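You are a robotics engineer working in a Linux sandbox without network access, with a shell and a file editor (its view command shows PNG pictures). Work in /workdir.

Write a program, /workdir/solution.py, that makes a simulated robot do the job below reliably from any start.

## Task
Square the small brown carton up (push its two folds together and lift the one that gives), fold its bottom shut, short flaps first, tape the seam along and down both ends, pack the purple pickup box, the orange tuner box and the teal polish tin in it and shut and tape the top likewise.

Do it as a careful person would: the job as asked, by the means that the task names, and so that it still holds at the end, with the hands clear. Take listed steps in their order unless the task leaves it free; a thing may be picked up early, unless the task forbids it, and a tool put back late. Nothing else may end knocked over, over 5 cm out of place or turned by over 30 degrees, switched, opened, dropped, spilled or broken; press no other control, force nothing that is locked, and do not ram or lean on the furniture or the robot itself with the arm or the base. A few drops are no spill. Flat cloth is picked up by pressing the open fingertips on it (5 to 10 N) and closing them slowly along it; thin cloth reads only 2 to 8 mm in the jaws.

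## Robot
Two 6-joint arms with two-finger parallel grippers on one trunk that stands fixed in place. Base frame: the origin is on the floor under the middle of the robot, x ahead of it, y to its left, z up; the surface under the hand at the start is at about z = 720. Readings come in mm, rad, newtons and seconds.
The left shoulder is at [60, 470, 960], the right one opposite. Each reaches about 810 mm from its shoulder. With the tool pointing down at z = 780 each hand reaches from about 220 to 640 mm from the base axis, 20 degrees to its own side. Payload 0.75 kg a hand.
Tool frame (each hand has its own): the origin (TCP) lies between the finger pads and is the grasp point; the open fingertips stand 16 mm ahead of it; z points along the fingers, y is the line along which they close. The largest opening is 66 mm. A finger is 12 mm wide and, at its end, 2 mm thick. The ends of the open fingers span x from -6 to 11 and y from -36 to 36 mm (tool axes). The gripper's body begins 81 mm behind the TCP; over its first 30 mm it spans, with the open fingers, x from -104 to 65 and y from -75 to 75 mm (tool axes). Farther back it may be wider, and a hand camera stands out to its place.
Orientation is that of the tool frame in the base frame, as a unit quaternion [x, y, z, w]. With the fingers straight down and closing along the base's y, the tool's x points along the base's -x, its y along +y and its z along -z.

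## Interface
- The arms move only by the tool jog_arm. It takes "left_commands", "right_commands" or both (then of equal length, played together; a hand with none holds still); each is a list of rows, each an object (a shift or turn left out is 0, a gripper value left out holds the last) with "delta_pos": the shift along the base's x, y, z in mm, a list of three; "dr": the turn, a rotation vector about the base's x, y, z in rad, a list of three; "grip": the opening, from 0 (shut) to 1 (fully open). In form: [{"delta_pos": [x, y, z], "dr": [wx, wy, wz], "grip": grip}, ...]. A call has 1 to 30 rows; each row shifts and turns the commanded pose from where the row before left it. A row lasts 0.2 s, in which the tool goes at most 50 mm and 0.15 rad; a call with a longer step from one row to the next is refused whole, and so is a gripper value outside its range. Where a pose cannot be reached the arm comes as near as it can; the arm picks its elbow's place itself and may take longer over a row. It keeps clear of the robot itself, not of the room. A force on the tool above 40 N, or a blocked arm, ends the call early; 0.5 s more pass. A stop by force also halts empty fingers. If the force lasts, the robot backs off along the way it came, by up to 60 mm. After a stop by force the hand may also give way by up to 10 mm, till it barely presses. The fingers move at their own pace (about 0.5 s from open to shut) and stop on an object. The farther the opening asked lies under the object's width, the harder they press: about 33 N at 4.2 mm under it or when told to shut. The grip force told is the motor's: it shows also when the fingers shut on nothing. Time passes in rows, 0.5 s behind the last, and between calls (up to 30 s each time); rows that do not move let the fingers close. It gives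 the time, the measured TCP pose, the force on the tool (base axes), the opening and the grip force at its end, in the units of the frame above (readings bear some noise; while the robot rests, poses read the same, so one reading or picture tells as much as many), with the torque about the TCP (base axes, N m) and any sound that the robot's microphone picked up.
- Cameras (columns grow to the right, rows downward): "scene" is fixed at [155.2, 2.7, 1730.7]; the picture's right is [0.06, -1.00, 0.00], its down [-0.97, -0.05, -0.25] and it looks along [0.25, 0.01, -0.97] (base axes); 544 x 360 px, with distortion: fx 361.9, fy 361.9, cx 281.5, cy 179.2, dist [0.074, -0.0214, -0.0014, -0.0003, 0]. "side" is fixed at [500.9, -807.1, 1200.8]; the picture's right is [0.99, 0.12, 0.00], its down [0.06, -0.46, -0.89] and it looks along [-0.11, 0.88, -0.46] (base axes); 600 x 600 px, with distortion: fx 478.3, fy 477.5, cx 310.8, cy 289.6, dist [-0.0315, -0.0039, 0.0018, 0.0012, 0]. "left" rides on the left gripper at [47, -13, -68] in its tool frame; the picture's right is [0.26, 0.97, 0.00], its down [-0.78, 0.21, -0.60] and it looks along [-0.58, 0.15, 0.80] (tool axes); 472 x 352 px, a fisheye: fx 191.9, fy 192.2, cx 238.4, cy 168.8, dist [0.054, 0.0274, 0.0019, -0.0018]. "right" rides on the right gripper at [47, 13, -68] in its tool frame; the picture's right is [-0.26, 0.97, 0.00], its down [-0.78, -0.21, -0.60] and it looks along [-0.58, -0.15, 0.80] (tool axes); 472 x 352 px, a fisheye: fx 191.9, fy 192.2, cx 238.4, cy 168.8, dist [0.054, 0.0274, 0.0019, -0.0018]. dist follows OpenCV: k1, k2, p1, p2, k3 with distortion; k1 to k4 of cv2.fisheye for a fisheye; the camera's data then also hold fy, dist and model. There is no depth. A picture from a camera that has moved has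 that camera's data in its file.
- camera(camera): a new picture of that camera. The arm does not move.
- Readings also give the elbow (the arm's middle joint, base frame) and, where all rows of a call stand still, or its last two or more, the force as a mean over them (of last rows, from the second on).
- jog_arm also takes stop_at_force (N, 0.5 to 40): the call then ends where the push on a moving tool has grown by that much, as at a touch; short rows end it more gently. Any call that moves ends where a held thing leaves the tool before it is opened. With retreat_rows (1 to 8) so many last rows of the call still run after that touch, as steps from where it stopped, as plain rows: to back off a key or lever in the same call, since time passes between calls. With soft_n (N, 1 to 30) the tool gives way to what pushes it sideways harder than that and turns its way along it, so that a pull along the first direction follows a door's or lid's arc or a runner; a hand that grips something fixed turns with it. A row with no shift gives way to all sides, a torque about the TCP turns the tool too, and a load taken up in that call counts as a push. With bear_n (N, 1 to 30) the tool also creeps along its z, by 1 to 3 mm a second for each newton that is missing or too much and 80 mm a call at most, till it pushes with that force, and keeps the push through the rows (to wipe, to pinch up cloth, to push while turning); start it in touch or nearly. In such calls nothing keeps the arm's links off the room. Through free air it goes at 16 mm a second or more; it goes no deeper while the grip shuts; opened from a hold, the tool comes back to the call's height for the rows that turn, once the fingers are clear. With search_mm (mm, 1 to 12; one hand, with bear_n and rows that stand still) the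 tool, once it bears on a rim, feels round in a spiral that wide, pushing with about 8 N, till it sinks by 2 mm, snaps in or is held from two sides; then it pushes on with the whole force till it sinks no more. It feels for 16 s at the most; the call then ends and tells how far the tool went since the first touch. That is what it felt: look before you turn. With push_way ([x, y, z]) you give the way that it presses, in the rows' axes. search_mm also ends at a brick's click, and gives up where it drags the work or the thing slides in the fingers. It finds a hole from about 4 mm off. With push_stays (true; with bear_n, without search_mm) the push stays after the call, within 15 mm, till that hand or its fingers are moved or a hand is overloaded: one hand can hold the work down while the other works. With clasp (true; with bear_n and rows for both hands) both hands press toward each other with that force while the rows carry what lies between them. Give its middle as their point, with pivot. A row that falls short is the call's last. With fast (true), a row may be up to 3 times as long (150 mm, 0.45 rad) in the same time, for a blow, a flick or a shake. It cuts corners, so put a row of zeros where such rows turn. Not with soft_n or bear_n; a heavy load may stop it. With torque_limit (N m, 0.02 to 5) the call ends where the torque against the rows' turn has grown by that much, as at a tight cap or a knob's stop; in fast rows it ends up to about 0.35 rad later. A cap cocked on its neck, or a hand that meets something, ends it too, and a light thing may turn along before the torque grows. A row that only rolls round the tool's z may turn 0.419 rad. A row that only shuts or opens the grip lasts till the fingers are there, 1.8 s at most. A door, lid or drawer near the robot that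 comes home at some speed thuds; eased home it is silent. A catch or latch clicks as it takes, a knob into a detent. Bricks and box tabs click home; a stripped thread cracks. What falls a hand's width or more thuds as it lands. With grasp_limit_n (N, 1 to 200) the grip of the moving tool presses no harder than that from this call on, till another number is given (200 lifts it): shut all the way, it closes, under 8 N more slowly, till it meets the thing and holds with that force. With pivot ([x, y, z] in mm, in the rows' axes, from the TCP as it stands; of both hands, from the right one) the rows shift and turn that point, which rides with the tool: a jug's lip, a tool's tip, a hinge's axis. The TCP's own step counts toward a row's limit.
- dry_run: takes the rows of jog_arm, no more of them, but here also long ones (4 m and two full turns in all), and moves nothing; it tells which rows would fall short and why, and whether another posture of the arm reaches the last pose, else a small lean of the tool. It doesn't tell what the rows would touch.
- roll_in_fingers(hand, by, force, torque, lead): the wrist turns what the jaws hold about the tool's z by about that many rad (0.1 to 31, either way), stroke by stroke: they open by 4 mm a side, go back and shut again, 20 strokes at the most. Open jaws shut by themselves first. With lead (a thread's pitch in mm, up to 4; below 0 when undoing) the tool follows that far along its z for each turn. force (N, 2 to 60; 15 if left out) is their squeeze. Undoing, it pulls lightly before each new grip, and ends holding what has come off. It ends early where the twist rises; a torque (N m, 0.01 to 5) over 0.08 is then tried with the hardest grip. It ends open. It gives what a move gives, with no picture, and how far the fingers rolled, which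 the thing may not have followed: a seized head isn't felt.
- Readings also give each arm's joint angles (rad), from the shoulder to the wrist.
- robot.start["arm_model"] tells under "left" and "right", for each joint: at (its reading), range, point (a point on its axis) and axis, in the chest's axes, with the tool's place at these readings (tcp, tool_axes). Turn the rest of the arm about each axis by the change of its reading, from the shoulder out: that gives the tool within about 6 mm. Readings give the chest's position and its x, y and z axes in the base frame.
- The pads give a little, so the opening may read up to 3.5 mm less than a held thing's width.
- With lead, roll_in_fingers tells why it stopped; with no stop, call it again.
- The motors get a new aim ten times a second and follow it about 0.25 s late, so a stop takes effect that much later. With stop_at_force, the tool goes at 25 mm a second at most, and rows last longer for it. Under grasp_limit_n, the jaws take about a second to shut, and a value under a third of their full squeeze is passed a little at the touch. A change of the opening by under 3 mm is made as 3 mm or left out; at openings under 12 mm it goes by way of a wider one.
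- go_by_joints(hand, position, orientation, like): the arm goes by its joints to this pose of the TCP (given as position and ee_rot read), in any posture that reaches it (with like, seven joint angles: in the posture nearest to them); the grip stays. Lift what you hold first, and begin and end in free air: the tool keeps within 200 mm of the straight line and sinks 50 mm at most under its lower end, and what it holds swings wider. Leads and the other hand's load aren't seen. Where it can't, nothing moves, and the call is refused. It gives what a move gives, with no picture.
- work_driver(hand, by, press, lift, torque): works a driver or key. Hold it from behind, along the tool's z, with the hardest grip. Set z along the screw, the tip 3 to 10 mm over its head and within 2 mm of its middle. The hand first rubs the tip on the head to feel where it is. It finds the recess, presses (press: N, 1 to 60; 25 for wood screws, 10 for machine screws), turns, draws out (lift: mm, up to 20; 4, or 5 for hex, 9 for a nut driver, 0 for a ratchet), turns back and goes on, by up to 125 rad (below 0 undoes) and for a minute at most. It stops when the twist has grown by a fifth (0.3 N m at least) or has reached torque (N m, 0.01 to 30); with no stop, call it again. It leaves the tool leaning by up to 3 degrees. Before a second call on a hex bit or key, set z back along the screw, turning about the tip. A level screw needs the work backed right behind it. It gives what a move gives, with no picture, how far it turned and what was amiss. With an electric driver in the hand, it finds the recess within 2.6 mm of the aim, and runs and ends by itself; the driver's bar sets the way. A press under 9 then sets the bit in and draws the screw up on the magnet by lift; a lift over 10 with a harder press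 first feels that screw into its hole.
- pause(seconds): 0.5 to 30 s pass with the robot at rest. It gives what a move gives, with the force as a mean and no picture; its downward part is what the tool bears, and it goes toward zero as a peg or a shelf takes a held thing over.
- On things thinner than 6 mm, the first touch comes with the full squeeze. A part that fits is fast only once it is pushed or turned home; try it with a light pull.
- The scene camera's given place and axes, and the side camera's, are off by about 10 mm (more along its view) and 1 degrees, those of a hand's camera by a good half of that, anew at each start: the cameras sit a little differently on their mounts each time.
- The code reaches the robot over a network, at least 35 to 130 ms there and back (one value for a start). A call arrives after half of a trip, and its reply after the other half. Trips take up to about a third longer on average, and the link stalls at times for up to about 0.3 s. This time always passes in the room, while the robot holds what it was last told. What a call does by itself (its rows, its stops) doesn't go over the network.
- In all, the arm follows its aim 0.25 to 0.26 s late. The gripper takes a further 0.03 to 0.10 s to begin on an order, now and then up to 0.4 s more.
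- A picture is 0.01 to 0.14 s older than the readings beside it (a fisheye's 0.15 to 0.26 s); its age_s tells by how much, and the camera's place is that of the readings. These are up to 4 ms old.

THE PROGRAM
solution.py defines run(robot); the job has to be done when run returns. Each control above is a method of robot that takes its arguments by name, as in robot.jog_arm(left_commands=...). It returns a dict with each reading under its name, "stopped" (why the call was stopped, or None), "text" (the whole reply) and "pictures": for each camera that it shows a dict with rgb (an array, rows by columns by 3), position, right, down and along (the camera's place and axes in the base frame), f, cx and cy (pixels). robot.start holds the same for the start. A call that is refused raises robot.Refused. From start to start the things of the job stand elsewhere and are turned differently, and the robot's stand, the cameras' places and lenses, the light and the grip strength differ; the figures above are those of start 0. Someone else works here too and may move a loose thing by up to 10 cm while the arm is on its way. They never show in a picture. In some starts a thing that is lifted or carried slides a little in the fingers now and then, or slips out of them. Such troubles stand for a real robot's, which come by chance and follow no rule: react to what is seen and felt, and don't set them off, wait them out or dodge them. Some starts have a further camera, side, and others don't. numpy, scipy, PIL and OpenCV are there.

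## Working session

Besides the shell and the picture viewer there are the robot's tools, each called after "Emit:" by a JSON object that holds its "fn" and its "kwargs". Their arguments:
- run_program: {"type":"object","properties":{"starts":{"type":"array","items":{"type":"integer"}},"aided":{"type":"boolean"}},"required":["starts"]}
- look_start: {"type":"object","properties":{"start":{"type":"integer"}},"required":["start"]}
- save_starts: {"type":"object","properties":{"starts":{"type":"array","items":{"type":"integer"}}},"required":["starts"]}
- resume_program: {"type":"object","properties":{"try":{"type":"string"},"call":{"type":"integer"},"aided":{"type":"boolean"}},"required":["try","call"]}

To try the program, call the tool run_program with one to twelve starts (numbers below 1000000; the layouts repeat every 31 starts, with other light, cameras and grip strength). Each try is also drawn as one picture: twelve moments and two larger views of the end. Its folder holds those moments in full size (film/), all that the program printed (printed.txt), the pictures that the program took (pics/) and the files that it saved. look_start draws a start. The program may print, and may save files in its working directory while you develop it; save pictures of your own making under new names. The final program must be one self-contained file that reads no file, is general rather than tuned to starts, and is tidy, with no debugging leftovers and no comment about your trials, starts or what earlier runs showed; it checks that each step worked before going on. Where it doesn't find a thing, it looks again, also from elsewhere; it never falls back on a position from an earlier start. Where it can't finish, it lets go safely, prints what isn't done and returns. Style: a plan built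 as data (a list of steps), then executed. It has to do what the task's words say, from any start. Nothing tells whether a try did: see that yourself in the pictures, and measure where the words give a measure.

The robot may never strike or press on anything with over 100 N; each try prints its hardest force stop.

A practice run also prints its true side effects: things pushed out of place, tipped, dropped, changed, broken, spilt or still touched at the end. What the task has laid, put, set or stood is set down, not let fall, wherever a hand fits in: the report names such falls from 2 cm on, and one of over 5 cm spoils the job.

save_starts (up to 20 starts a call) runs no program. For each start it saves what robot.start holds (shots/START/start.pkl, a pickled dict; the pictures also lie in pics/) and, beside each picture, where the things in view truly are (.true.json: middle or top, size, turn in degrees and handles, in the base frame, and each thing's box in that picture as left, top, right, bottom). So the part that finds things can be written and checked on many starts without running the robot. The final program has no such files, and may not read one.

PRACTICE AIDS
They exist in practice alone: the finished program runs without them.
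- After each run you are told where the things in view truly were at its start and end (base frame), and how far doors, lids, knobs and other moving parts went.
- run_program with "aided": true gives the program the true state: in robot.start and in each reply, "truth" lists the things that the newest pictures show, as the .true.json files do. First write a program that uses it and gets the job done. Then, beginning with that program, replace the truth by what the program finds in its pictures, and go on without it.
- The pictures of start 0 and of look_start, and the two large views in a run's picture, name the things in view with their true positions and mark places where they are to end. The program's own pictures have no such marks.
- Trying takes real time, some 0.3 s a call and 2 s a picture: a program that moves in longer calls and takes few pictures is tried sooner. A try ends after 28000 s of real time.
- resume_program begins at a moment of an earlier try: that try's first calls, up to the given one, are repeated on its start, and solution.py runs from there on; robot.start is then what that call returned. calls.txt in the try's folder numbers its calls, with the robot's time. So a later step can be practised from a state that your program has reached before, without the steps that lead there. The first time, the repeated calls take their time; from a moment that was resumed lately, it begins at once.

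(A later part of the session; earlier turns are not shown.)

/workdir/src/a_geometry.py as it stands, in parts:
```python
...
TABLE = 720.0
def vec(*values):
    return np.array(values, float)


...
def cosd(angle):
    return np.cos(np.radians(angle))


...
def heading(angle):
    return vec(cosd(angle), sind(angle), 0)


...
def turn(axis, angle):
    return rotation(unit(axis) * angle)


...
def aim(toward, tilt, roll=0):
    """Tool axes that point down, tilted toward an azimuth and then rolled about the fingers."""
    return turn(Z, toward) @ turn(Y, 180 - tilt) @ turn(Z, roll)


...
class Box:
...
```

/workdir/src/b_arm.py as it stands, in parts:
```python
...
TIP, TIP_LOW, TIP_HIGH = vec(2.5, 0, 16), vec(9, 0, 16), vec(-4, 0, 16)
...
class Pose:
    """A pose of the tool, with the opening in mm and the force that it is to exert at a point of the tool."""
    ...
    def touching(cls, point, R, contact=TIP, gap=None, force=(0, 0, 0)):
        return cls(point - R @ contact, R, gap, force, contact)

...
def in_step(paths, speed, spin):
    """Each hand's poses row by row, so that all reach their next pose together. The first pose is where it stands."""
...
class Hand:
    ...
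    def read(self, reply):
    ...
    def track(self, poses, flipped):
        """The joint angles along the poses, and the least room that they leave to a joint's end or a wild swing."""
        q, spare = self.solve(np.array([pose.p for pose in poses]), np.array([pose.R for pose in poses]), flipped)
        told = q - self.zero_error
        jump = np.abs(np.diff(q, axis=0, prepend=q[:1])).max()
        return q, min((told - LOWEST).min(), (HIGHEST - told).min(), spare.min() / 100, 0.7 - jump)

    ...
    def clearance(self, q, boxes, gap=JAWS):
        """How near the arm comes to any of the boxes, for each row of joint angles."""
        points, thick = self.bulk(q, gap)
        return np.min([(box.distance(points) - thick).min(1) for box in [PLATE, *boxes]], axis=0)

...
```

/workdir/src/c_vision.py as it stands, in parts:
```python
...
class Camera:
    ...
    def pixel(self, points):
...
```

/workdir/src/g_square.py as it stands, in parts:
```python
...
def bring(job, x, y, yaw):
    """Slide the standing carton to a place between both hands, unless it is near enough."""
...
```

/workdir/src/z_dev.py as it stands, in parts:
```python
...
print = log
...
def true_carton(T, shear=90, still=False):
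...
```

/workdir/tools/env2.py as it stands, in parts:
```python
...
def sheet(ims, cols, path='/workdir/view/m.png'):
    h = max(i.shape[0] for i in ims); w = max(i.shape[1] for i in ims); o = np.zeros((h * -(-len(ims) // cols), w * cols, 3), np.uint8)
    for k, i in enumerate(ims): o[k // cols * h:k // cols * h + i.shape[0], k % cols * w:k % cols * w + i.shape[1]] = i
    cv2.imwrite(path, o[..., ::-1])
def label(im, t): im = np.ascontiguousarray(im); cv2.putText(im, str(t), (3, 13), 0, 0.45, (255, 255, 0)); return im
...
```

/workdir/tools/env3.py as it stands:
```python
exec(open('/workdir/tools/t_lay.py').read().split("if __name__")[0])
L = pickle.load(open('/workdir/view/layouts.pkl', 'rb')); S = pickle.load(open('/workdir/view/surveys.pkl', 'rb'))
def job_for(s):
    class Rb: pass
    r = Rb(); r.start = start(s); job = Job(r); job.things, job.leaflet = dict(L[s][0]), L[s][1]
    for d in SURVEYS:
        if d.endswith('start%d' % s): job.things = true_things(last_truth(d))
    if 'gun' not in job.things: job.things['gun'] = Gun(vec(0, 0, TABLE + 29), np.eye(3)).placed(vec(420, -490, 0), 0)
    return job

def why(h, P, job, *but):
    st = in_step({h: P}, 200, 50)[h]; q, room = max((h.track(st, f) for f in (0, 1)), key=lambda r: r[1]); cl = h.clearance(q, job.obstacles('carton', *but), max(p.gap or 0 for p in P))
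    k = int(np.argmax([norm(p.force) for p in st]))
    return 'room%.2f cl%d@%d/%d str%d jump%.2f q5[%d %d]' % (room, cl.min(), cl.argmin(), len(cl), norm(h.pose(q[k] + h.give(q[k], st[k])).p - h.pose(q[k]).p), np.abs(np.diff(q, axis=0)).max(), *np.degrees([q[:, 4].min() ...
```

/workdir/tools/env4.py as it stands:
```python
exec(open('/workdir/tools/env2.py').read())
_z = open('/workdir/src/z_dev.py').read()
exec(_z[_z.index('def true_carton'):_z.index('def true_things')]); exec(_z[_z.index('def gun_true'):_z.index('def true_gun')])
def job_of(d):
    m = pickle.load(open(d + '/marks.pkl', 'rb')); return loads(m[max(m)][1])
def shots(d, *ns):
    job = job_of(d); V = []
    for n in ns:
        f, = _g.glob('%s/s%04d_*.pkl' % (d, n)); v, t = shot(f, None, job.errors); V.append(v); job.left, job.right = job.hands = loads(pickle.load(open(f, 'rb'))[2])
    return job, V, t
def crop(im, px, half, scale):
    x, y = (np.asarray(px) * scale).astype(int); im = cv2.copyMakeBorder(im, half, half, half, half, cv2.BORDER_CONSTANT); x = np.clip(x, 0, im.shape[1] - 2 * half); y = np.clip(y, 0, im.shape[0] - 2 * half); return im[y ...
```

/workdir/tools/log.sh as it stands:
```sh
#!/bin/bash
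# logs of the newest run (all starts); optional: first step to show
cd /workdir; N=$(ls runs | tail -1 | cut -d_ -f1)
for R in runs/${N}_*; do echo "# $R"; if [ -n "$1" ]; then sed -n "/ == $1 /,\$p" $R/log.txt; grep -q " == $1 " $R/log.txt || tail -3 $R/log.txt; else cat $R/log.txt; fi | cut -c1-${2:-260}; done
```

Emit:
{"fn": "resume_program", "kwargs": {"try": "068_start0", "call": 229, "aided": true}}

```text
start 0: the program ran to its end; ended at 656 s after 117 calls; force stops 0; side effects: none; picture: runs/071_start0/film.png
truly, at the start (base frame, mm): small brown carton middle [357.0, -93.0, 722.0], turned -82.0 degrees; purple pickup box middle [366.0, 298.0, 749.0], turned 46.0 degrees; small brown carton inside top [313.0, -99.0, 793.0], turned -82.0 degrees; orange tuner box middle [431.0, 228.0, 751.0], turned 39.0 degrees; teal polish tin middle [496.0, 158.0, 754.0], turned 43.0 degrees; small brown carton left wall middle [352.0, -58.0, 728.0], turned to 2.0 degrees (shut 90.0, open 0.0); order board middle [431.0, 228.0, 724.0], turned 43.0 degrees; small brown carton left bottom flap middle [270.0, -70.0, 728.0], turned to 0.0 degrees (shut 90.0, open 0.0); small brown carton front bottom flap middle [271.0, -105.0, 722.0], turned to 0.0 degrees (shut 90.0, open 0.0); small brown carton left top flap middle [433.0, -46.0, 728.0], turned to 0.0 degrees (shut 90.0, open 0.0); small brown carton front top flap middle [442.0, -80.0, 722.0], turned to 0.0 degrees (shut 90.0, open 0.0); small brown carton back wall middle [377.0, -231.0, 731.0], turned to 178.0 degrees (shut 90.0, open 0.0); small brown carton back bottom flap middle [291.0, -243.0, 731.0], turned to 0.0 degrees (shut 90.0, open 0.0); small brown carton back top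 flap middle [462.0, -219.0, 731.0], turned to 0.0 degrees (shut 90.0, open 0.0); small brown carton right wall middle [382.0, -266.0, 724.0], turned to 2.0 degrees (shut 90.0, open 0.0); small brown carton right bottom flap middle [300.0, -278.0, 724.0], turned to -0.0 degrees (shut 90.0, open 0.0)
truly, at the end (base frame, mm): small brown carton middle [443.0, -98.0, 841.0], turned 131.0 degrees; purple pickup box middle [366.0, 298.0, 749.0], turned 46.0 degrees; small brown carton inside top [389.0, -146.0, 886.0], turned 131.0 degrees; orange tuner box middle [431.0, 228.0, 751.0], turned 39.0 degrees; teal polish tin middle [496.0, 158.0, 754.0], turned 43.0 degrees; red tape gun middle [383.0, -546.0, 749.0], turned -31.0 degrees; small brown carton left bottom flap middle [435.0, -196.0, 888.0], turned to 90.0 degrees (shut 90.0, open 0.0); small brown carton back bottom flap middle [358.0, -165.0, 892.0], turned to 90.3 degrees (shut 90.0, open 0.0); small brown carton back wall middle [331.0, -189.0, 841.0], turned to 92.6 degrees (shut 90.0, open 0.0); small brown carton left wall middle [458.0, -224.0, 841.0], turned to 87.4 degrees (shut 90.0, open 0.0)
truly, parts that move: small brown carton left wall turns from 90 (shut) to 0 (open) degrees: 2 at the start, 2 to 89.6 on the way, 87.4 at the end; small brown carton left bottom flap turns from 90 (shut) to 0 (open) degrees: 0 at the start, 0 to 90.1 on the way, 90 at the end; small brown carton front bottom flap turns from 90 (shut) to 0 (open) degrees: 0 at the start, 0 to 90.3 on the way, 90.3 at the end; small brown carton left top flap turns from 90 (shut) to 0 (open) degrees: 0 at the start, 0 to 0 on the way, 0 at the end; small brown carton front top flap turns from 90 (shut) to 0 (open) degrees: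 0 at the start, 0 to 1.5 on the way, 0.5 at the end; small brown carton back wall turns from 90 (shut) to 0 (open) degrees: 178 at the start, 90.4 to 178 on the way, 92.6 at the end; small brown carton back bottom flap turns from 90 (shut) to 0 (open) degrees: 0 at the start, 0 to 90.4 on the way, 90.3 at the end; small brown carton back top flap turns from 90 (shut) to 0 (open) degrees: 0 at the start, -0.6 to 0.3 on the way, 0.3 at the end
```

```bash
cd /workdir && tools/log.sh 6
```

```text
# runs/071_start0
261 == 6 tape the bottom from its near end t522
266  look carton m0.49 n372 err [-1 -2 0] th0 [3 0 2 -3] C[387 -143 841] d-49 th87 B[50 89 50 89]
270 held (0, 42) l e[-4 2 2] f[3 -7 21] C[387 -142 841] d-49 th87
272 (-150 22 -15) R[-139 -19 6] L-16 t6 y-2 in [20 -7 -3] [-1 -5 0] e[0 0 1] f[1 0 -7] o22 C[387 -142] d-49 
276  look carton m0.45 n379 err [-1 -2 0] th0 [-1 -3 0 1] C[387 -142 841] d-49 th87
279  look gun m0.83 n0 roller err [-1 0 3] [-1 0 0]
282 (-140 -56 -15) R[-142 -1 -59] L-16 t1 y1 in [21 -6 -2] [1 -5 0] e[0 -1 -1] f[-1 1 -4] o22 C[387 -142] d-49 
283 (-124 -56 -15) R[-123 -2 -61] L-16 t1 y0 in [21 -6 -2] [0 -5 0] e[2 -1 -3] f[-3 5 -4] o22 C[387 -142] d-49 
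284 (-120 -56 -15 8) R[-119 -7 -63] L-17 t3 y2 in [23 -7 -2] [-6 -6 11] e[0 0 -3] f[-11 2 -3] o25 C[387 -142] d-49 
285  ! heard: rip
285 (-120 -20 -15 8) R[-118 -8 -27] L-17 t3 y1 in [23 -7 -2] [-7 -7 11] e[2 0 -2] f[-8 0 -7] o25 C[387 -142] d-49 
286  ! heard: rip
286 (-120 2 -12 5) R[-118 -7 -7] L-12 t3 y-1 in [23 -7 -2] [-7 -7 11] e[13 2 0] f[-4 1 -7] o25 C[387 -142] d-49 
287 (-118 14 -9 2) R[-114 10 5] L-10 t-2 y1 in [25 -7 -1] [-2 -2 3] e[9 2 0] f[-2 1 -5] o22 C[387 -142] d-49 
288 (-110 20 -6 1) R[-103 13 12] L-8 t-3 y2 in [26 -7 0] [1 -1 1] e[8 1 0] f[-2 2 -3] o22 C[387 -142] d-49 
289  ! heard: rip
289 (-100 11 -4 1 6) R[-105 11 11] L-4 t-4 y0 in [26 -7 0] [0 -1 1] e[0 2 8] f[-3 1 8] o22 C[387 -142] d-49 
290  ! heard: rip
290 (-60 11 0 2 6) R[-55 11 12] L-1 t-3 y2 in [26 -6 0] [2 -2 1] e[9 4 8] f[-1 2 8] o22 C[387 -142] d-49 
291  ! heard: rip
291 (-12 11 0 2 6) R[-9 8 12] L-1 t-3 y1 in [26 -7 1] [0 -3 1] e[6 4 9] f[-1 2 8] o22 C[387 -142] d-49 
292 (-12 11 0 0 5) R[-15 1 12] L0 t-2 y-3 in [26 -7 0] [-3 -3 0] e[4 3 9] f[0 -2 1] o22 C[387 -142] d-49 
296 == 7 tape the bottom down its far end t563
299  ! heard: rip
304 held (-55, 60, -45) l e[1 4 1] f[4 -5 23] o0 C[387 -142 841] d-49 th87
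305  ! heard: rip, rip
305 (40 11 10 2 6) R[41 4 12] L9 t-1 y2 in [26 -6 -1] [2 -5 1] e[3 5 7] f[-3 -1 9] o22 C[387 -142] d-49 
306  ! heard: rip
306 (70 11 28 2 6) R[59 -1 10] L30 t0 y0 in [25 -7 -1] [0 -5 3] e[-7 1 5] f[-2 -2 6] o22 C[387 -142] d-49 
307  ! heard: rip
307 (88 11 45 1 6) R[74 -2 10] L48 t0 y1 in [23 -8 -2] [-1 -5 4] e[-6 0 0] f[-3 -2 4] o22 C[387 -142] d-49 
308  ! heard: rip
308 (104 11 53 1 5) R[90 -4 11] L56 t1 y0 in [22 -8 -3] [-1 -5 5] e[-4 -2 -3] f[-4 -3 0] o22 C[387 -142] d-49 
309 (114 10 53 1 2) R[103 0 11] L56 t1 y-1 in [22 -8 -2] [-1 -4 3] e[-1 -1 -2] f[-4 -3 -1] o22 C[387 -142] d-49 
310 (130 0 53 1) R[119 0 -1] L56 t1 y-1 in [23 -8 -2] [-1 -4 1] e[0 1 -2] f[-4 -3 -3] o22 C[387 -142] d-49 
311 (130 -8 53 1) R[121 0 -8] L56 t1 y-1 in [23 -8 -2] [0 -5 2] e[2 1 -2] f[1 0 -3] o22 C[387 -142] d-49 
312  look gun m0.77 n0 roller err [-4 2 -2] [2 0 -1]
314 (130 -8 53 1) R[132 -3 -18] L52 t1 y-1 in [23 -9 -2] [0 -4 1] e[2 0 -1] f[1 0 -6] o22 C[387 -142] d-49 
315  ! heard: rip
315 (120 -8 54 -3) R[123 -7 -18] L54 t3 y-1 in [23 -7 -3] [2 -5 -5] e[4 0 -3] f[10 4 -4] o23 C[387 -142] d-49 
316 (120 -8 54 -8) R[121 -13 -19] L53 t2 y3 in [24 -7 -1] [9 -8 -11] e[-3 3 1] f[8 1 -4] o25 C[387 -142] d-49 
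317 (120 -35 54 -8 1) R[122 -16 -45] L53 t3 y3 in [24 -6 -1] [9 -8 -12] e[-4 2 4] f[9 -1 -2] o25 C[387 -142] d-49 
318 (120 -62 48 -8 1) R[123 -17 -73] L47 t3 y3 in [25 -6 -1] [10 -8 -12] e[-4 0 3] f[12 3 -4] o26 C[387 -142] d-49 
323  ! heard: snap
323 (120 -62 41 -7) R[122 -16 -69] L41 t3 y2 in [25 -5 -1] [10 -8 -12] e[-5 1 6] f[12 3 -4] o26 C[387 -142] d-49 
324 (120 -61 34 -7) R[127 -16 -62] L34 t3 y1 in [26 -6 -1] [11 -9 -12] e[-2 2 12] f[12 3 -1] o26 C[387 -142] d-49 
325 (123 -60 26 -6) R[133 -16 -57] L27 t3 y0 in [27 -5 -1] [10 -9 -12] e[0 4 15] f[12 2 2] o26 C[387 -142] d-49 
325  heard snap
326 (160 -50 25) R[179 15 -65] L19 t-5 y-1 in [31 -4 1] [2 1 -5] e[-4 -1 3] f[-3 -3 -5] o23 C[387 -142] d-49 
327 (160 60 20) R[181 17 42] L14 t-5 y0 in [31 -6 1] [2 1 -5] e[-5 0 -1] f[1 0 -5] o23 C[387 -142] d-49 
330 == 8 put the tape gun back t622
334 over home R[-489 -265 -154] L37 t36 y-43 in [19 6 -4] [2 -9 0] e[0 1 0] f[1 -1 3] o22 C[387 -143] d-49 [90 0]
338 down R[-452 -274 -134] L94 t57 y3 in [13 4 -1] [0 -45 0] e[1 0 -1] f[7 -3 16] o22 C[387 -142] d-49 
344  look gun m0.71 n198 err [-4 3 0]
346  look carton m0.41 n317 err [-1 -2 0] th1 [-1 -4 91 89] C[387 -142 841] d-49 th87 B[90 90 0 0]
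346 == end t655 cpu7 
```

```bash
cd /workdir && ls runs/071_start0/*.pkl | tail -12 | tr '\n' ' '; cat > tools/show.py <<'EOF'
exec(open('/workdir/tools/env4.py').read())
d = sys.argv[1]; ims = []
for n in map(int, sys.argv[2:]):
    job, (v,), t = shots(d, n); c = true_carton(t); s = 1 if v.hand else 3.2 if v.name == 'scene' else 2
    ims.append(label(crop(cv2.resize(v.rgb, None, fx=s, fy=s, interpolation=cv2.INTER_CUBIC), v.camera.centre if v.hand else v.camera.pixel(c.middle + Z * 30), 220, s), n))
sheet(ims, 4)
EOF
python3 tools/show.py runs/071_start0 295 296 321 345 346
```

```text
runs/071_start0/s0279_left.pkl runs/071_start0/s0294_scene.pkl runs/071_start0/s0295_side.pkl runs/071_start0/s0296_left.pkl runs/071_start0/s0312_scene.pkl runs/071_start0/s0320_scene.pkl runs/071_start0/s0321_side.pkl runs/071_start0/s0322_left.pkl runs/071_start0/s0343_scene.pkl runs/071_start0/s0344_side.pkl runs/071_start0/s0345_scene.pkl runs/071_start0/s0346_side.pkl 
```

View /workdir/view/m.png

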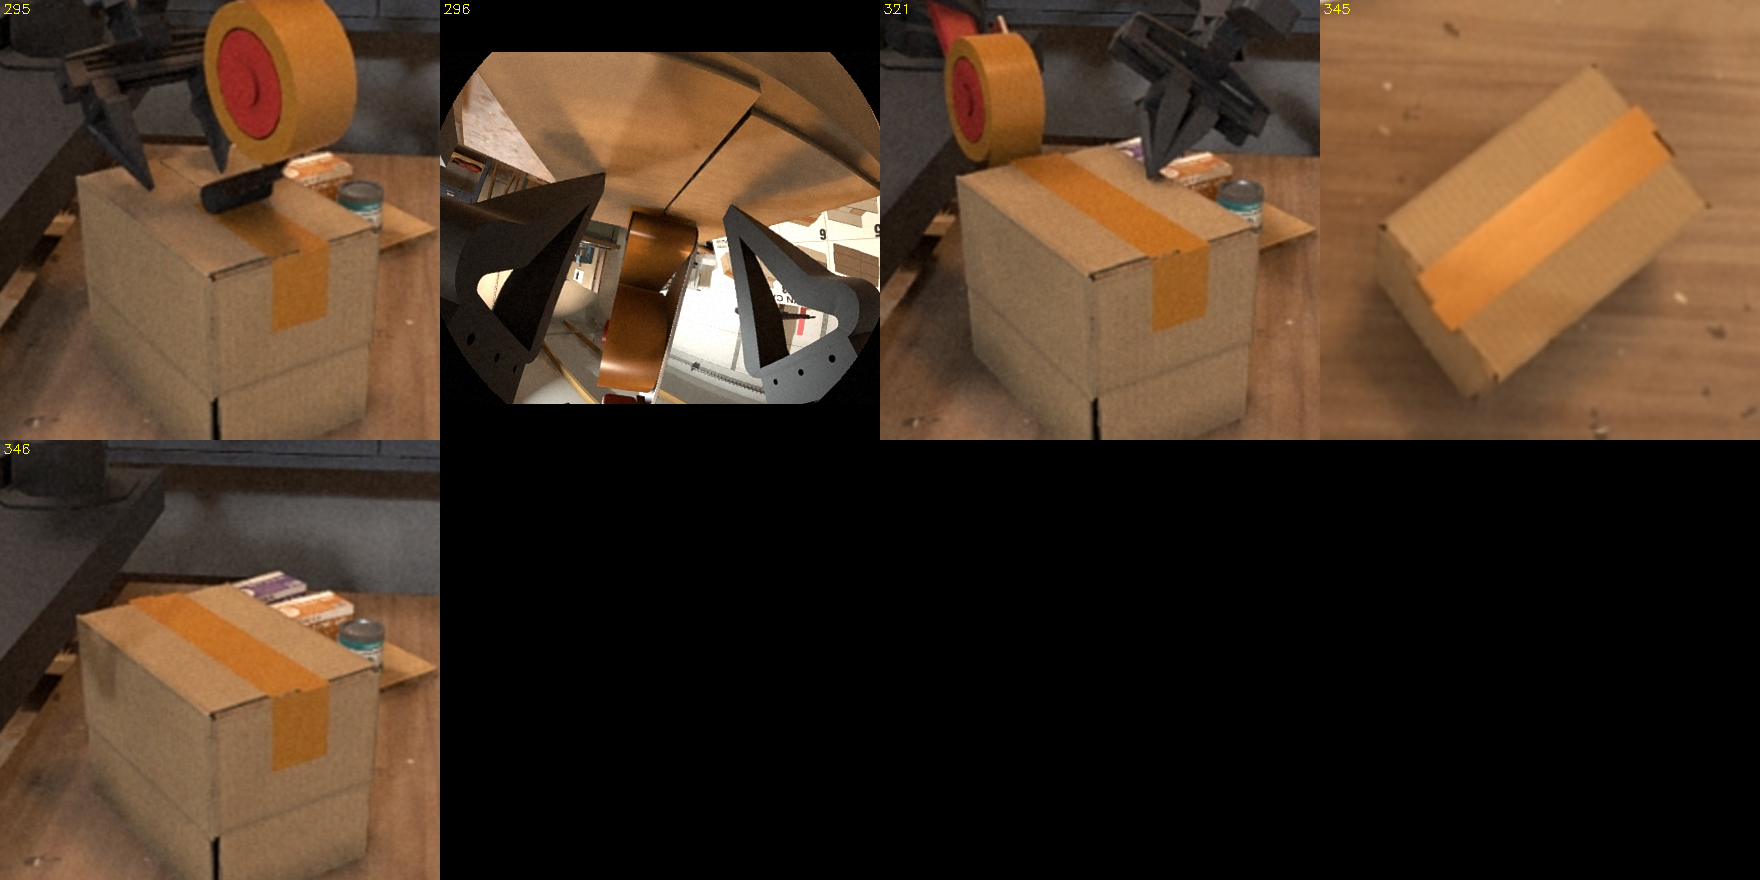

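```bash
cd /workdir
sed -n 145,191p dev/steps.py; for r in 053 054 055 056; do echo "# $r"; cut -c1-190 runs/${r}_*/log.txt | head -32; done 2>/dev/null | head -90
```

```text
            m = true_carton(b); s.top = m.c + Z * 52.3; s.T = -m.R[:, 0] * np.sign(-m.R[1, 0]) * V(1, 1, 0)
            f = None if F is None else s.T * F[0] + Z * F[1]
            Rg = s.rot @ gun_R(s.T, lam) @ s.G.T; want = s.top + s.T * a + Z * z; p = want + s.off
            q = (p - Rg @ s.o, Rg) if F is None else lean(b.R, p - Rg @ s.o, Rg, f, p)
            r = b.go(R=q, v=v, w=w); c, Gw = gun_true(b); e = want - (c + Gw @ ROLLER)
            if F is not None: e = e - unit(f) * (e @ unit(f))
            s.off = s.off + gain * e; s.rot = Rot.from_rotvec(gain * rotvec(gun_R(s.T, lam) @ Gw.T)).as_matrix() @ s.rot
        s.rep('(%d %d %d %s) off%s' % (a, z, lam, F, V(s.off @ s.T, s.off @ np.cross(Z, s.T), s.off[2]).round())); return r
def turn_over(b, m, spot, az, az1, F=13, h=58):
    L, R = b.L, b.R; spot = V(*spot); Rl = aim(-85, 48)
    def poses(c, az, z, ph, half, f, rise=0, pitch=10):
        d = heading(az) * cosd(rise) + Z * sind(rise); Rr = turn(d, -ph) @ aim(az + 180, 90 - rise - pitch * cosd(ph) ** 5, 90); o = V(*c, z); pr, pl = o + d * half, o - d * half
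        return (*lean(L, pl - Rl @ HIGH + Z * 8, Rl, d * f, pl), 0), (*lean(R, pr - Rr @ MID + d * 25 * abs(d @ Rr[:, 1]), Rr, -d * f, pr), 0.75)
    z0 = TABLE + 173 - h; c0 = m.c[:2]; way = [(c0, az, z0, 0), (c0, az, 880, 0)] + [(spot, az, 905, ph) for ph in range(0, 181, 10)] + [(spot, az1, 830, 180)]
    l, r = poses(*way[0], 135, 0); b.go(L=(L.cp + Z * 100, None), R=(R.cp + Z * 100, None)); b.reach(L, [(l[0] + Z * 120, l[1]), l], 0)
    b.reach(R, [(r[0] + Z * 100, r[1]), r] + [poses(*w, 108, 0)[1] for w in way], 0.75); b.go(L=l, R=r); b.to(L=l, R=r, tries=3); sh(b, 'beside')
    offs = [(k.cp - k.p) for k in (L, R)]
    def run(ws, f, half=108, rise=0, pitch=10, **k):
        l, r = zip(*[poses(*w, half, f, rise, pitch) for w in ws]); b.go(L=[(p + offs[0], Rm, g) for p, Rm, g in l], R=[(p + offs[1], Rm, g) for p, Rm, g in r], **k); sh(b, 'z%d ph%d' % ws[-1][2:])
    run(way[:1], 0, 114, v=5); run(way[:1], F, v=4); run(way[1:3], F, v=12); b.snap('side')
    for i in range(3, 21, 6): run(way[i:i + 6], F, w=0.12); b.snap('side')
    run(way[21:], F, v=10); run([(spot, az1, TABLE + h + 12, 180)], F, rise=7, v=4); b.snap('side'); run([(spot, az1, TABLE + h + 8, 180)], F, rise=5, pitch=28, v=4); b.snap('side')
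    run([(spot, az1, TABLE + h, 180)], F, rise=0, pitch=33, v=4); run([(spot, az1, TABLE + h, 180)], 0, 130, 0, 33, v=6)
    b.go(L=(L.cp + Z * 200, None), R=(R.cp + Z * 200, None)); sh(b, 'clear'); b.snap('side', 'scene')
def item(b, name):
    t = b.truth[name]; return V(*t['centre']), t['yaw'], t['size']
def irep(b, name):
    t = b.truth[name]; print('   ', name, t['centre'], 'yaw', t['yaw'], 'tilt', t['tilt'], t['foot_top_z'], 'n', t['n'])
def relay(b, name, spot, az1, F=12):
    h = b.L; c, yaw, size = item(b, name); p = c + Z * (size[2] / 2 - 8); end = V(*spot, TABLE + size[2] - 8); best = []
    for a in ((yaw, yaw + 180) if size[0] > 60 else (yaw, yaw + 180)):
        for tilt in (0, 10, 20, -10, -20):
            for a1 in (az1, az1 + 180):
                R0, R1 = aim(a, tilt), aim(a1, tilt); path = [(p + Z * 110, R0), (p, R0), (p + Z * 110, R0), (end + Z * 120, R1), (end, R1)]
                best.append((min(0.3, posture(1, path)[0]) - abs(tilt) * 0.002 - abs(wrap(np.radians(a1 - a))) * 0.02, path))
    s, path = max(best, key=lambda e: e[0]); print('relay', round(s, 2))
    b.reach(h, path, 1); b.to(L=(p + Z * 45, path[0][1]), tries=3); b.go(L=(h.cp - Z * 30, None), v=8); b.to(L=path[1], v=6, tries=2); b.go(L=(None, None, 0), grasp_limit_n=F); b.show('held', 'l')
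    b.go(L=path[2:4]); b.to(L=(end + Z * 12, path[4][1]), tries=3); touch_down(b, h, force=3); b.show('down', 'l'); b.go(L=(None, None, 1)); b.go(L=(h.cp + Z * 120, None)); irep(b, name)
    b.go(L=(V(300, 260, 950), None))
def pack(b, name, along, lam, F=200, tilt=20):
    h = b.R; c, yaw, size = item(b, name); m = true_carton(b); box = size[0] > 60; rad = azimuth(c - V(60, -470, 0))
    az = (yaw - rad + 90) % 180 - 90 + rad if box else rad; R0 = aim(az, tilt); p = c + heading(az) * (20 if box else -5) + Z * (size[2] / 2 + 1)
    e1 = heading(azimuth(m.R[:, 0] * np.sign(-m.R[1, 0]))); e2 = np.cross(Z, e1); R1 = turn(e2, -lam * np.sign(along)) @ aim(azimuth(e2), tilt); end = m.c * V(1, 1, 0) + e1 * along + e2 * 26 + Z * 778
    way = [(p + Z * 120, R0), (p, R0), (p * V(1, 1, 0) + Z * 980, R0), (end * V(1, 1, 0) + Z * 980, R1), (end, R1)]
    b.go(R=(h.cp * V(1, 1, 0) + Z * 1000, None)); b.reach(h, [(p + Z * 240, R0)] + way, 1); b.to(R=(p + Z * 40, R0), tries=3); b.go(R=(h.cp - Z * 28, None), v=8); b.to(R=(p, R0), v=6, tries=2); b.go(R=(None, None, 0), grasp_limit_n=F); b.show('held', 'r'); b.snap('right')
    b.go(R=way[2:4]); irep(b, name); b.to(R=(end + Z * 165, R1), tries=3); b.go(R=(h.cp - Z * 125, None), v=12); b.to(R=(end + Z * 35, R1), tries=2, v=5); sh(b, 'in', 'r'); touch_down(b, h, far=45, force=3); sh(b, 'down', 'r'); irep(b, name); b.snap('side', 'scene')
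    b.go(R=(None, None, 1)); b.go(R=(h.cp + Z * 30 - e1 * 10 * np.sign(along), None), v=6); b.go(R=(h.cp + Z * 180, None)); sh(b, 'out', 'r'); irep(b, name)
# 053
267 beside l p[338.   6. 846.] e[ -4.   2. -11.] f[-1.  0. -1.] o0 | r p[ 451. -278.  837.] e[-1.  4.  8.] f[-3.  0.  3.] o50 Carton([ 392. -135.  841.] d-76 e3[  0.  -0. 100.] th89.6) kb=90
268 z835 ph0 l p[351. -14. 854.] e[-1.  4. -8.] f[-2.  2.  1.] o0 | r p[ 447. -262.  833.] e[1. 1. 4.] f[ 2.  0. -0.] o50 Carton([ 392. -135.  841.] d-76 e3[  0.  -0. 100.] th89.6) kb=90 fb=
269 z835 ph0 l p[352. -23. 856.] e[ -1.  11. -17.] f[-6. 13.  2.] o0 | r p[ 441. -249.  832.] e[ 15. -20.   3.] f[  6. -10.  -1.] o50 Carton([ 381. -142.  842.] d-69 e3[ -0.   0. 100.] th89.
270 z905 ph0 l p[348. -20. 914.] e[  3.   6. -27.] f[ 0.  4. -4.] o0 | r p[ 437. -244.  897.] e[ 18. -20.  -3.] f[ 8. -8. -3.] o50 Carton([ 376. -142.  895.] d-67 e3[-5. 11. 99.] th89.6) kb=
272 z905 ph60 l p[350. -18. 915.] e[  5.   8. -27.] f[-1.  8. -0.] o0 | r p[ 432. -242.  899.] e[ 17. -20.   6.] f[  4. -12.  -1.] o50 Carton([ 399. -130.  931.] d-72 e3[81. 25. 53.] th89.6)
274 z905 ph120 l p[350. -18. 915.] e[  5.   9. -26.] f[-1.  8. -2.] o0 | r p[ 430. -242.  893.] e[ 17. -20.  -1.] f[  7. -12.  -4.] o50 Carton([ 420. -121.  912.] d-72 e3[ 83.  26. -49.] th8
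276 z905 ph180 l p[347. -19. 916.] e[  2.   7. -26.] f[-1.  6. -2.] o0 | r p[ 429. -245.  899.] e[ 15. -19.  -1.] f[ 3. -8. -2.] o50 Carton([ 415. -127.  873.] d-67 e3[  1. -15. -99.] th89.6
278 z830 ph180 l p[343. -24. 858.] e[ -1.   5. -10.] f[-4.  8.  2.] o0 | r p[ 440. -246.  832.] e[ 20. -25.   8.] f[  2. -10.   2.] o50 Carton([ 417. -126.  812.] d-63 e3[   2.  -10. -100.] 
279 z790 ph180 l p[343. -31. 824.] e[-2.  1.  5.] f[-12.  22.  20.] o0 | r p[ 447. -254.  806.] e[ 27. -34.   8.] f[  8. -15.   0.] o49 Carton([ 420. -132.  782.] d-61 e3[  5.  -9. -99.] th8
281 z786 ph180 l p[344. -33. 825.] e[-1. -1.  6.] f[-8. 14. 17.] o0 | r p[ 451. -262.  798.] e[ 28. -39.   1.] f[ 12. -13.  -1.] o49 Carton([ 421. -134.  780.] d-61 e3[   4.   -7. -100.] th8
283 z778 ph180 l p[345. -34. 825.] e[ 1. -4.  7.] f[-4.  8. 14.] o0 | r p[ 452. -263.  789.] e[ 28. -38.   9.] f[  6. -16.   3.] o49 Carton([ 421. -133.  776.] d-61 e3[   2.   -3. -100.] th8
284 z778 ph180 l p[326.   0. 786.] e[ -5.   1. -19.] f[ 2. -3. -4.] o0 | r p[ 453. -273.  785.] e[-0.  3.  7.] f[-2.  1.  1.] o50 Carton([ 410. -117.  772.] d-64 e3[   0.    0. -100.] th89.6
285 clear l p[329.  -2. 980.] e[ -2.  -1. -25.] f[-1. -0. -2.] o0 | r p[ 456. -273.  972.] e[ 3.  3. -6.] f[ 0.  0. -2.] o50 Carton([ 410. -117.  772.] d-64 e3[   0.    0. -100.] th89.6) kb=
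# 054
relay 0.27
296 held l p[475. 131. 757.] e[-3.4 -0.9 -8. ] a[ 0.  1. -0.] f[0.1 0.3 1.9] o54.9
301 down l p[276.  55. 748.] e[0. 0. 0.] a[0. 0. 0.] f[-1.4  0.6 -0.4] o54.6
    purple pickup box [277.0, 57.0, 740.0] yaw -115.0 tilt 0 [720.0, 760.0] n 303
   by joints [68. 37. 48. -1. 75.  3.] -4.09 0.25
315 held r p[288.  78. 757.] e[-0.4 -5.3 -9.1] a[-1.  0.  0.] f[-1.3 -0.3 -0.6] o56.1
    purple pickup box [453.0, -156.0, 916.0] yaw -127.0 tilt 65 [857.0, 975.0] n 317
323 in r p[ 458. -149.  813.] e[6. 0. 6.] f[ 2.  0. 13.] o55 Carton([ 524. -288.  772.] d-58 e3[   0.    0. -100.] th89.6) kb=90 fb=90 ft=1 lb=90 rb=90
324 down r p[ 458. -149.  810.] e[0. 0. 0.] f[0. 0. 0.] o55 Carton([ 524. -288.  772.] d-58 e3[   0.    0. -100.] th89.6) kb=90 fb=90 ft=1 lb=90 rb=90
    purple pickup box [457.0, -156.0, 779.0] yaw -130.0 tilt 66 [720.0, 838.0] n 324
329 out r p[ 457. -137. 1009.] e[  3.   3. -10.] f[ 1.  1. -2.] o66 Carton([ 527. -292.  772.] d-59 e3[  -0.    0. -100.] th89.6) kb=90 fb=90 ft=1 lb=90 rb=90
    purple pickup box [488.0, -157.0, 740.0] yaw -149.0 tilt 0 [720.0, 760.0] n 329
relay 0.3
339 held l p[398. 183. 765.] e[-1.7 -6.3  0.2] a[-0.  0.  0.] f[0.  0.2 2.8] o49.8
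344 down l p[275.  57. 756.] e[0. 0. 0.] a[0. 0. 0.] f[-0.8  1.9 -1.5] o49.5
    orange tuner box [278.0, 62.0, 742.0] yaw -115.0 tilt 0 [720.0, 765.0] n 346
357 held r p[292.  88. 766.] e[ 4.3  0.3 -0.9] a[-0.  1. -0.] f[ 0.4 -0.7 -0.8] o51.0
    orange tuner box [530.0, -216.0, 938.0] yaw 163.0 tilt 68 [880.0, 996.0] n 359
   ! 363 stopped in row 11 (right hand): the force on the tool passed its limit at 41 N (the readings are from after the stop); the commanded pose is now the measured one ['the right wrist l
                                         ^^^^^^^^^^^^^^^^^^^^^^^^^^^^^^^^
RuntimeError: stopped in row 11 (right hand): the force on the tool passed its limit at 41 N (the readings are from after the stop); the commanded pose is now the measured one

# 055
200 32.7 54.9 [ 0.1  1.3 -6.1]
    purple pickup box [272.0, 53.0, 786.0] yaw -115.0 tilt 1 [765.0, 806.0] n 317
    purple pickup box [276.0, 60.0, 740.0] yaw -115.0 tilt 0 [720.0, 760.0] n 320
24 17.5 54.9 [ 0.2  0.9 -4.9]
    purple pickup box [271.0, 57.0, 783.0] yaw -120.0 tilt 14 [751.0, 816.0] n 323
    purple pickup box [275.0, 63.0, 740.0] yaw -117.0 tilt 0 [720.0, 760.0] n 326
18 15.5 54.9 [ 1.1  1.2 -4.9]
    purple pickup box [272.0, 59.0, 790.0] yaw -120.0 tilt 6 [764.0, 815.0] n 329
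    purple pickup box [276.0, 65.0, 740.0] yaw -119.0 tilt 0 [720.0, 760.0] n 332
# 056
   by joints [68. 35. 51. -1. 74.  3.] -4.09 0.3
315 held r p[285.  72. 757.] e[-1.5 -6.2 -9.4] a[-1.  0. -0.] f[-2.  -3.2  1. ] o55.2
    purple pickup box [434.0, -161.0, 936.0] yaw -152.0 tilt 20 [906.0, 967.0] n 317
323 in r p[ 451. -152.  806.] e[ -4.  -7. -14.] f[-1. -2. -3.] o55 Carton([ 410. -117.  772.] d-64 e3[   0.    0. -100.] th89.6) kb=90 fb=90 ft=1 lb=90 rb=90
324 down r p[ 452. -148.  781.] e[0. 0. 0.] f[-1. -0. -1.] o55 Carton([ 410. -117.  772.] d-64 e3[   0.    0. -100.] th89.6) kb=90 fb=90 lb=90 rb=90
    purple pickup box [433.0, -163.0, 759.0] yaw -154.0 tilt 20 [731.0, 788.0] n 324
329 out r p[ 451. -136.  978.] e[  3.   3. -13.] f[-0.  1. -1.] o66 Carton([ 410. -117.  772.] d-64 e3[   0.    0. -100.] th89.6) kb=90 fb=90 lb=90 rb=90
    purple pickup box [434.0, -166.0, 747.0] yaw -154.0 tilt 0 [727.0, 767.0] n 329
relay 0.3
339 held l p[399. 183. 766.] e[-0.8 -4.8  0.5] a[-0.  0.  0.] f[-0.4 -0.1  0.1] o49.8
344 down l p[275.  56. 756.] e[0. 0. 0.] a[0. 0. 0.] f[ 0.8  0.2 -1.6] o49.5
    orange tuner box [277.0, 60.0, 742.0] yaw -115.0 tilt 0 [720.0, 765.0] n 346
357 held r p[287.  78. 763.] e[ 3.1 -0.6 -6.1] a[-1.  0.  0.] f[-1.3 -2.4 -0.2] o50.1
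    orange tuner box [394.0, -64.0, 944.0] yaw -153.0 tilt 19 [914.0, 974.0] n 359
365 in r p[412. -62. 810.] e[-2.  2. -8.] f[-2. -3. -3.] o50 Carton([ 410. -117.  772.] d-64 e3[   0.    0. -100.] th89.6) kb=90 fb=90 lb=90 rb=90
366 down r p[416. -62. 779.] e[0. 0. 0.] f[-1. -1.  3.] o50 Carton([ 410. -117.  772.] d-64 e3[   0.    0. -100.] th89.6) kb=90 fb=90 lb=90 rb=90
    orange tuner box [398.0, -67.0, 761.0] yaw -154.0 tilt 19 [730.0, 792.0] n 366
371 out r p[420. -67. 979.] e[ -0.   4. -11.] f[ 1.  0. -3.] o66 Carton([ 410. -117.  772.] d-64 e3[   0.    0. -100.] th89.6) kb=90 fb=90 lb=90 rb=90
    orange tuner box [396.0, -62.0, 750.0] yaw -153.0 tilt 0 [727.0, 772.0] n 371
relay 0.3
381 held l p[323. 239. 771.] e[-0.6 -2.5  4.7] a[-0.  0.  0.] f[-1.3  1.9  1.9] o51.6
386 down l p[274.  56. 762.] e[0. 0. 0.] a[0. 0. 0.] f[ 0.2 -0.4 -1. ] o51.6
    teal polish tin [276.0, 59.0, 745.0] yaw -116.0 tilt 0 [720.0, 770.0] n 388
398 held r p[274.  56. 770.] e[ 0.3  1.2 -0.5] a[ 0.  1. -1.] f[-2.7 -2.7  1.8] o51.3
    teal polish tin [435.0, -99.0, 940.0] yaw -155.0 tilt 2 [915.0, 966.0] n 400
406 in r p[ 432. -104.  812.] e[-3.  1. -2.] f[-2. -3. -1.] o51 Carton([ 410. -117.  772.] d-64 e3[   0.    0. -100.] th89.6) kb=90 fb=90 lb=90 rb=90
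407 down r p[ 435. -102.  785.] e[0. 0. 0.] f[1. 1. 0.] o51 Carton([ 410. -117.  772.] d-64 e3[   0.    0. -100.] th89.6) kb=90 fb=90 lb=90 rb=90
    teal polish tin [437.0, -100.0, 758.0] yaw -157.0 tilt 0 [732.0, 783.0] n 407
412 out r p[ 435. -102.  983.] e[ -0.  -0. -12.] f[ 0.  0. -2.] o66 Carton([ 410. -117.  772.] d-64 e3[   0.    0. -100.] th89.6) kb=90 fb=90 lb=90 rb=90
    teal polish tin [436.0, -100.0, 749.0] yaw -157.0 tilt 0 [723.0, 774.0] n 412
```

```bash
cd /workdir && cat > tools/t_turn.py <<'EOF'
exec(open('/workdir/tools/env3.py').read())
def path(x, y, yaw, r0, sense, pitch, h=58):
    d = heading(yaw); out = []
    def at(z, ph, half=108, f=13):
        R = turn(d, sense * ph) @ aim(yaw + 180, 90 - pitch * cosd(ph), r0)
        return Pose.touching(vec(x, y, z) + d * half, R, TIP, 40, -d * f)
    return [at(893 - h, 0, 140, 0) + Z * 60, at(893 - h, 0, 135, 0), at(893 - h, 0), *(at(900, ph) for ph in range(0, 181, 15)), at(TABLE + h, 180), at(TABLE + h, 180, 135, 0), at(TABLE + h, 180, 140, 0) + Z * 100]
job = job_for(0); job.park = None; R = job.right; table = Box(vec(500, 0, TABLE - 50), np.eye(3), vec(2e3, 3e3, 100))
for r0, sense in product((0, 90, 180, 270), (1, -1)):
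    res = []
    for x, y, yaw in product((350, 385, 420), (-160, -130, -100, -60), (-50, -58, -66, -74, -82, -90)):
        P = path(x, y, yaw, r0, sense, 12); st = in_step({R: P}, 200, 50)[R]; q, room = max((R.track(st, f) for f in (0, 1)), key=lambda r: r[1])
        res.append((round(room, 2), x, y, yaw, int(R.clearance(q, [table], 40).min()), int(np.degrees(q[:, 4]).min()), int(np.degrees(q[:, 4]).max())))
    print(r0, sense, sorted(res)[::-1][:3], '|', [r for r in res if r[1:3] == (385, -130)])
EOF
python3 tools/t_turn.py | sed 's/np.float64//g'
```

```text
0 1 [((0.23), 385, -60, -82, -25, -88, -75), ((0.22), 420, -60, -82, -25, -88, -76), ((0.19), 420, -60, -90, -25, -84, -70)] | [((-0.28), 385, -130, -50, -25, -118, -104), ((-0.15), 385, -130, -58, -25, -110, -96), ((-0.03), 385, -130, -66, -25, -103, -90), ((0.07), 385, -130, -74, -25, -98, -84), ((0.15), 385, -130, -82, -25, -93, -80), ((0.07), 385, -130, -90, -25, -89, -76)]
0 -1 [((0.29), 420, -100, -90, -25, 74, 87), ((0.29), 420, -130, -90, -25, 77, 89), ((0.29), 420, -160, -90, -25, 79, 91)] | [((-0.11), 385, -130, -50, -25, 104, 118), ((0.03), 385, -130, -58, -25, 96, 110), ((0.13), 385, -130, -66, -25, 90, 104), ((0.21), 385, -130, -74, -25, 84, 98), ((0.28), 385, -130, -82, -25, 80, 93), ((0.2), 385, -130, -90, -25, 77, 89)]
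90 1 [((0.31), 385, -60, -90, 4, -84, -71), ((0.3), 350, -60, -90, 4, -84, -71), ((0.29), 420, -60, -90, 4, -84, -71)] | [((-0.28), 385, -130, -50, 4, -118, -104), ((-0.15), 385, -130, -58, 4, -110, -96), ((-0.04), 385, -130, -66, 4, -104, -89), ((0.07), 385, -130, -74, 4, -98, -84), ((0.15), 385, -130, -82, 4, -93, -80), ((0.22), 385, -130, -90, 4, -89, -76)]
90 -1 [((0.35), 350, -100, -90, 4, 74, 87), ((0.35), 350, -130, -90, 4, 76, 89), ((0.35), 350, -160, -90, 4, 78, 90)] | [((-0.1), 385, -130, -50, 4, 104, 118), ((0.04), 385, -130, -58, 4, 96, 110), ((0.14), 385, -130, -66, 4, 89, 103), ((0.23), 385, -130, -74, 4, 84, 98), ((0.29), 385, -130, -82, 4, 80, 93), ((0.33), 385, -130, -90, 4, 76, 89)]
180 1 [((0.27), 350, -60, -74, 10, 79, 91), ((0.25), 420, -100, -82, 10, 79, 91), ((0.25), 420, -130, -82, 10, 81, 94)] | [((-0.1), 385, -130, -50, 10, 104, 118), ((0.04), 385, -130, -58, 10, 96, 110), ((0.15), 385, -130, -66, 10, 90, 104), ((0.23), 385, -130, -74, 10, 84, 98), ((0.21), 385, -130, -82, 10, 80, 93), ((0.08), 385, -130, -90, 10, 77, 89)]
180 -1 [((0.3), 420, -60, -90, 10, -84, -70), ((0.26), 420, -100, -90, 10, -87, -74), ((0.24), 385, -60, -82, 10, -88, -75)] | [((-0.28), 385, -130, -50, 10, -118, -104), ((-0.15), 385, -130, -58, 10, -110, -96), ((-0.03), 385, -130, -66, 10, -103, -90), ((0.07), 385, -130, -74, 10, -98, -84), ((0.15), 385, -130, -82, 10, -93, -80), ((0.19), 385, -130, -90, 10, -89, -76)]
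270 1 [((0.35), 350, -100, -90, 4, 74, 87), ((0.35), 350, -130, -90, 4, 76, 89), ((0.35), 350, -160, -90, 4, 78, 90)] | [((-0.11), 385, -130, -50, 4, 104, 118), ((0.03), 385, -130, -58, 4, 96, 110), ((0.14), 385, -130, -66, 4, 90, 103), ((0.22), 385, -130, -74, 4, 84, 98), ((0.28), 385, -130, -82, 4, 80, 93), ((0.33), 385, -130, -90, 4, 76, 89)]
270 -1 [((0.31), 385, -60, -90, 4, -84, -71), ((0.3), 350, -60, -90, 4, -84, -71), ((0.28), 420, -60, -90, 4, -84, -71)] | [((-0.28), 385, -130, -50, 4, -118, -104), ((-0.15), 385, -130, -58, 4, -110, -96), ((-0.04), 385, -130, -66, 4, -104, -90), ((0.07), 385, -130, -74, 4, -98, -84), ((0.15), 385, -130, -82, 4, -93, -80), ((0.22), 385, -130, -90, 4, -89, -76)]
```

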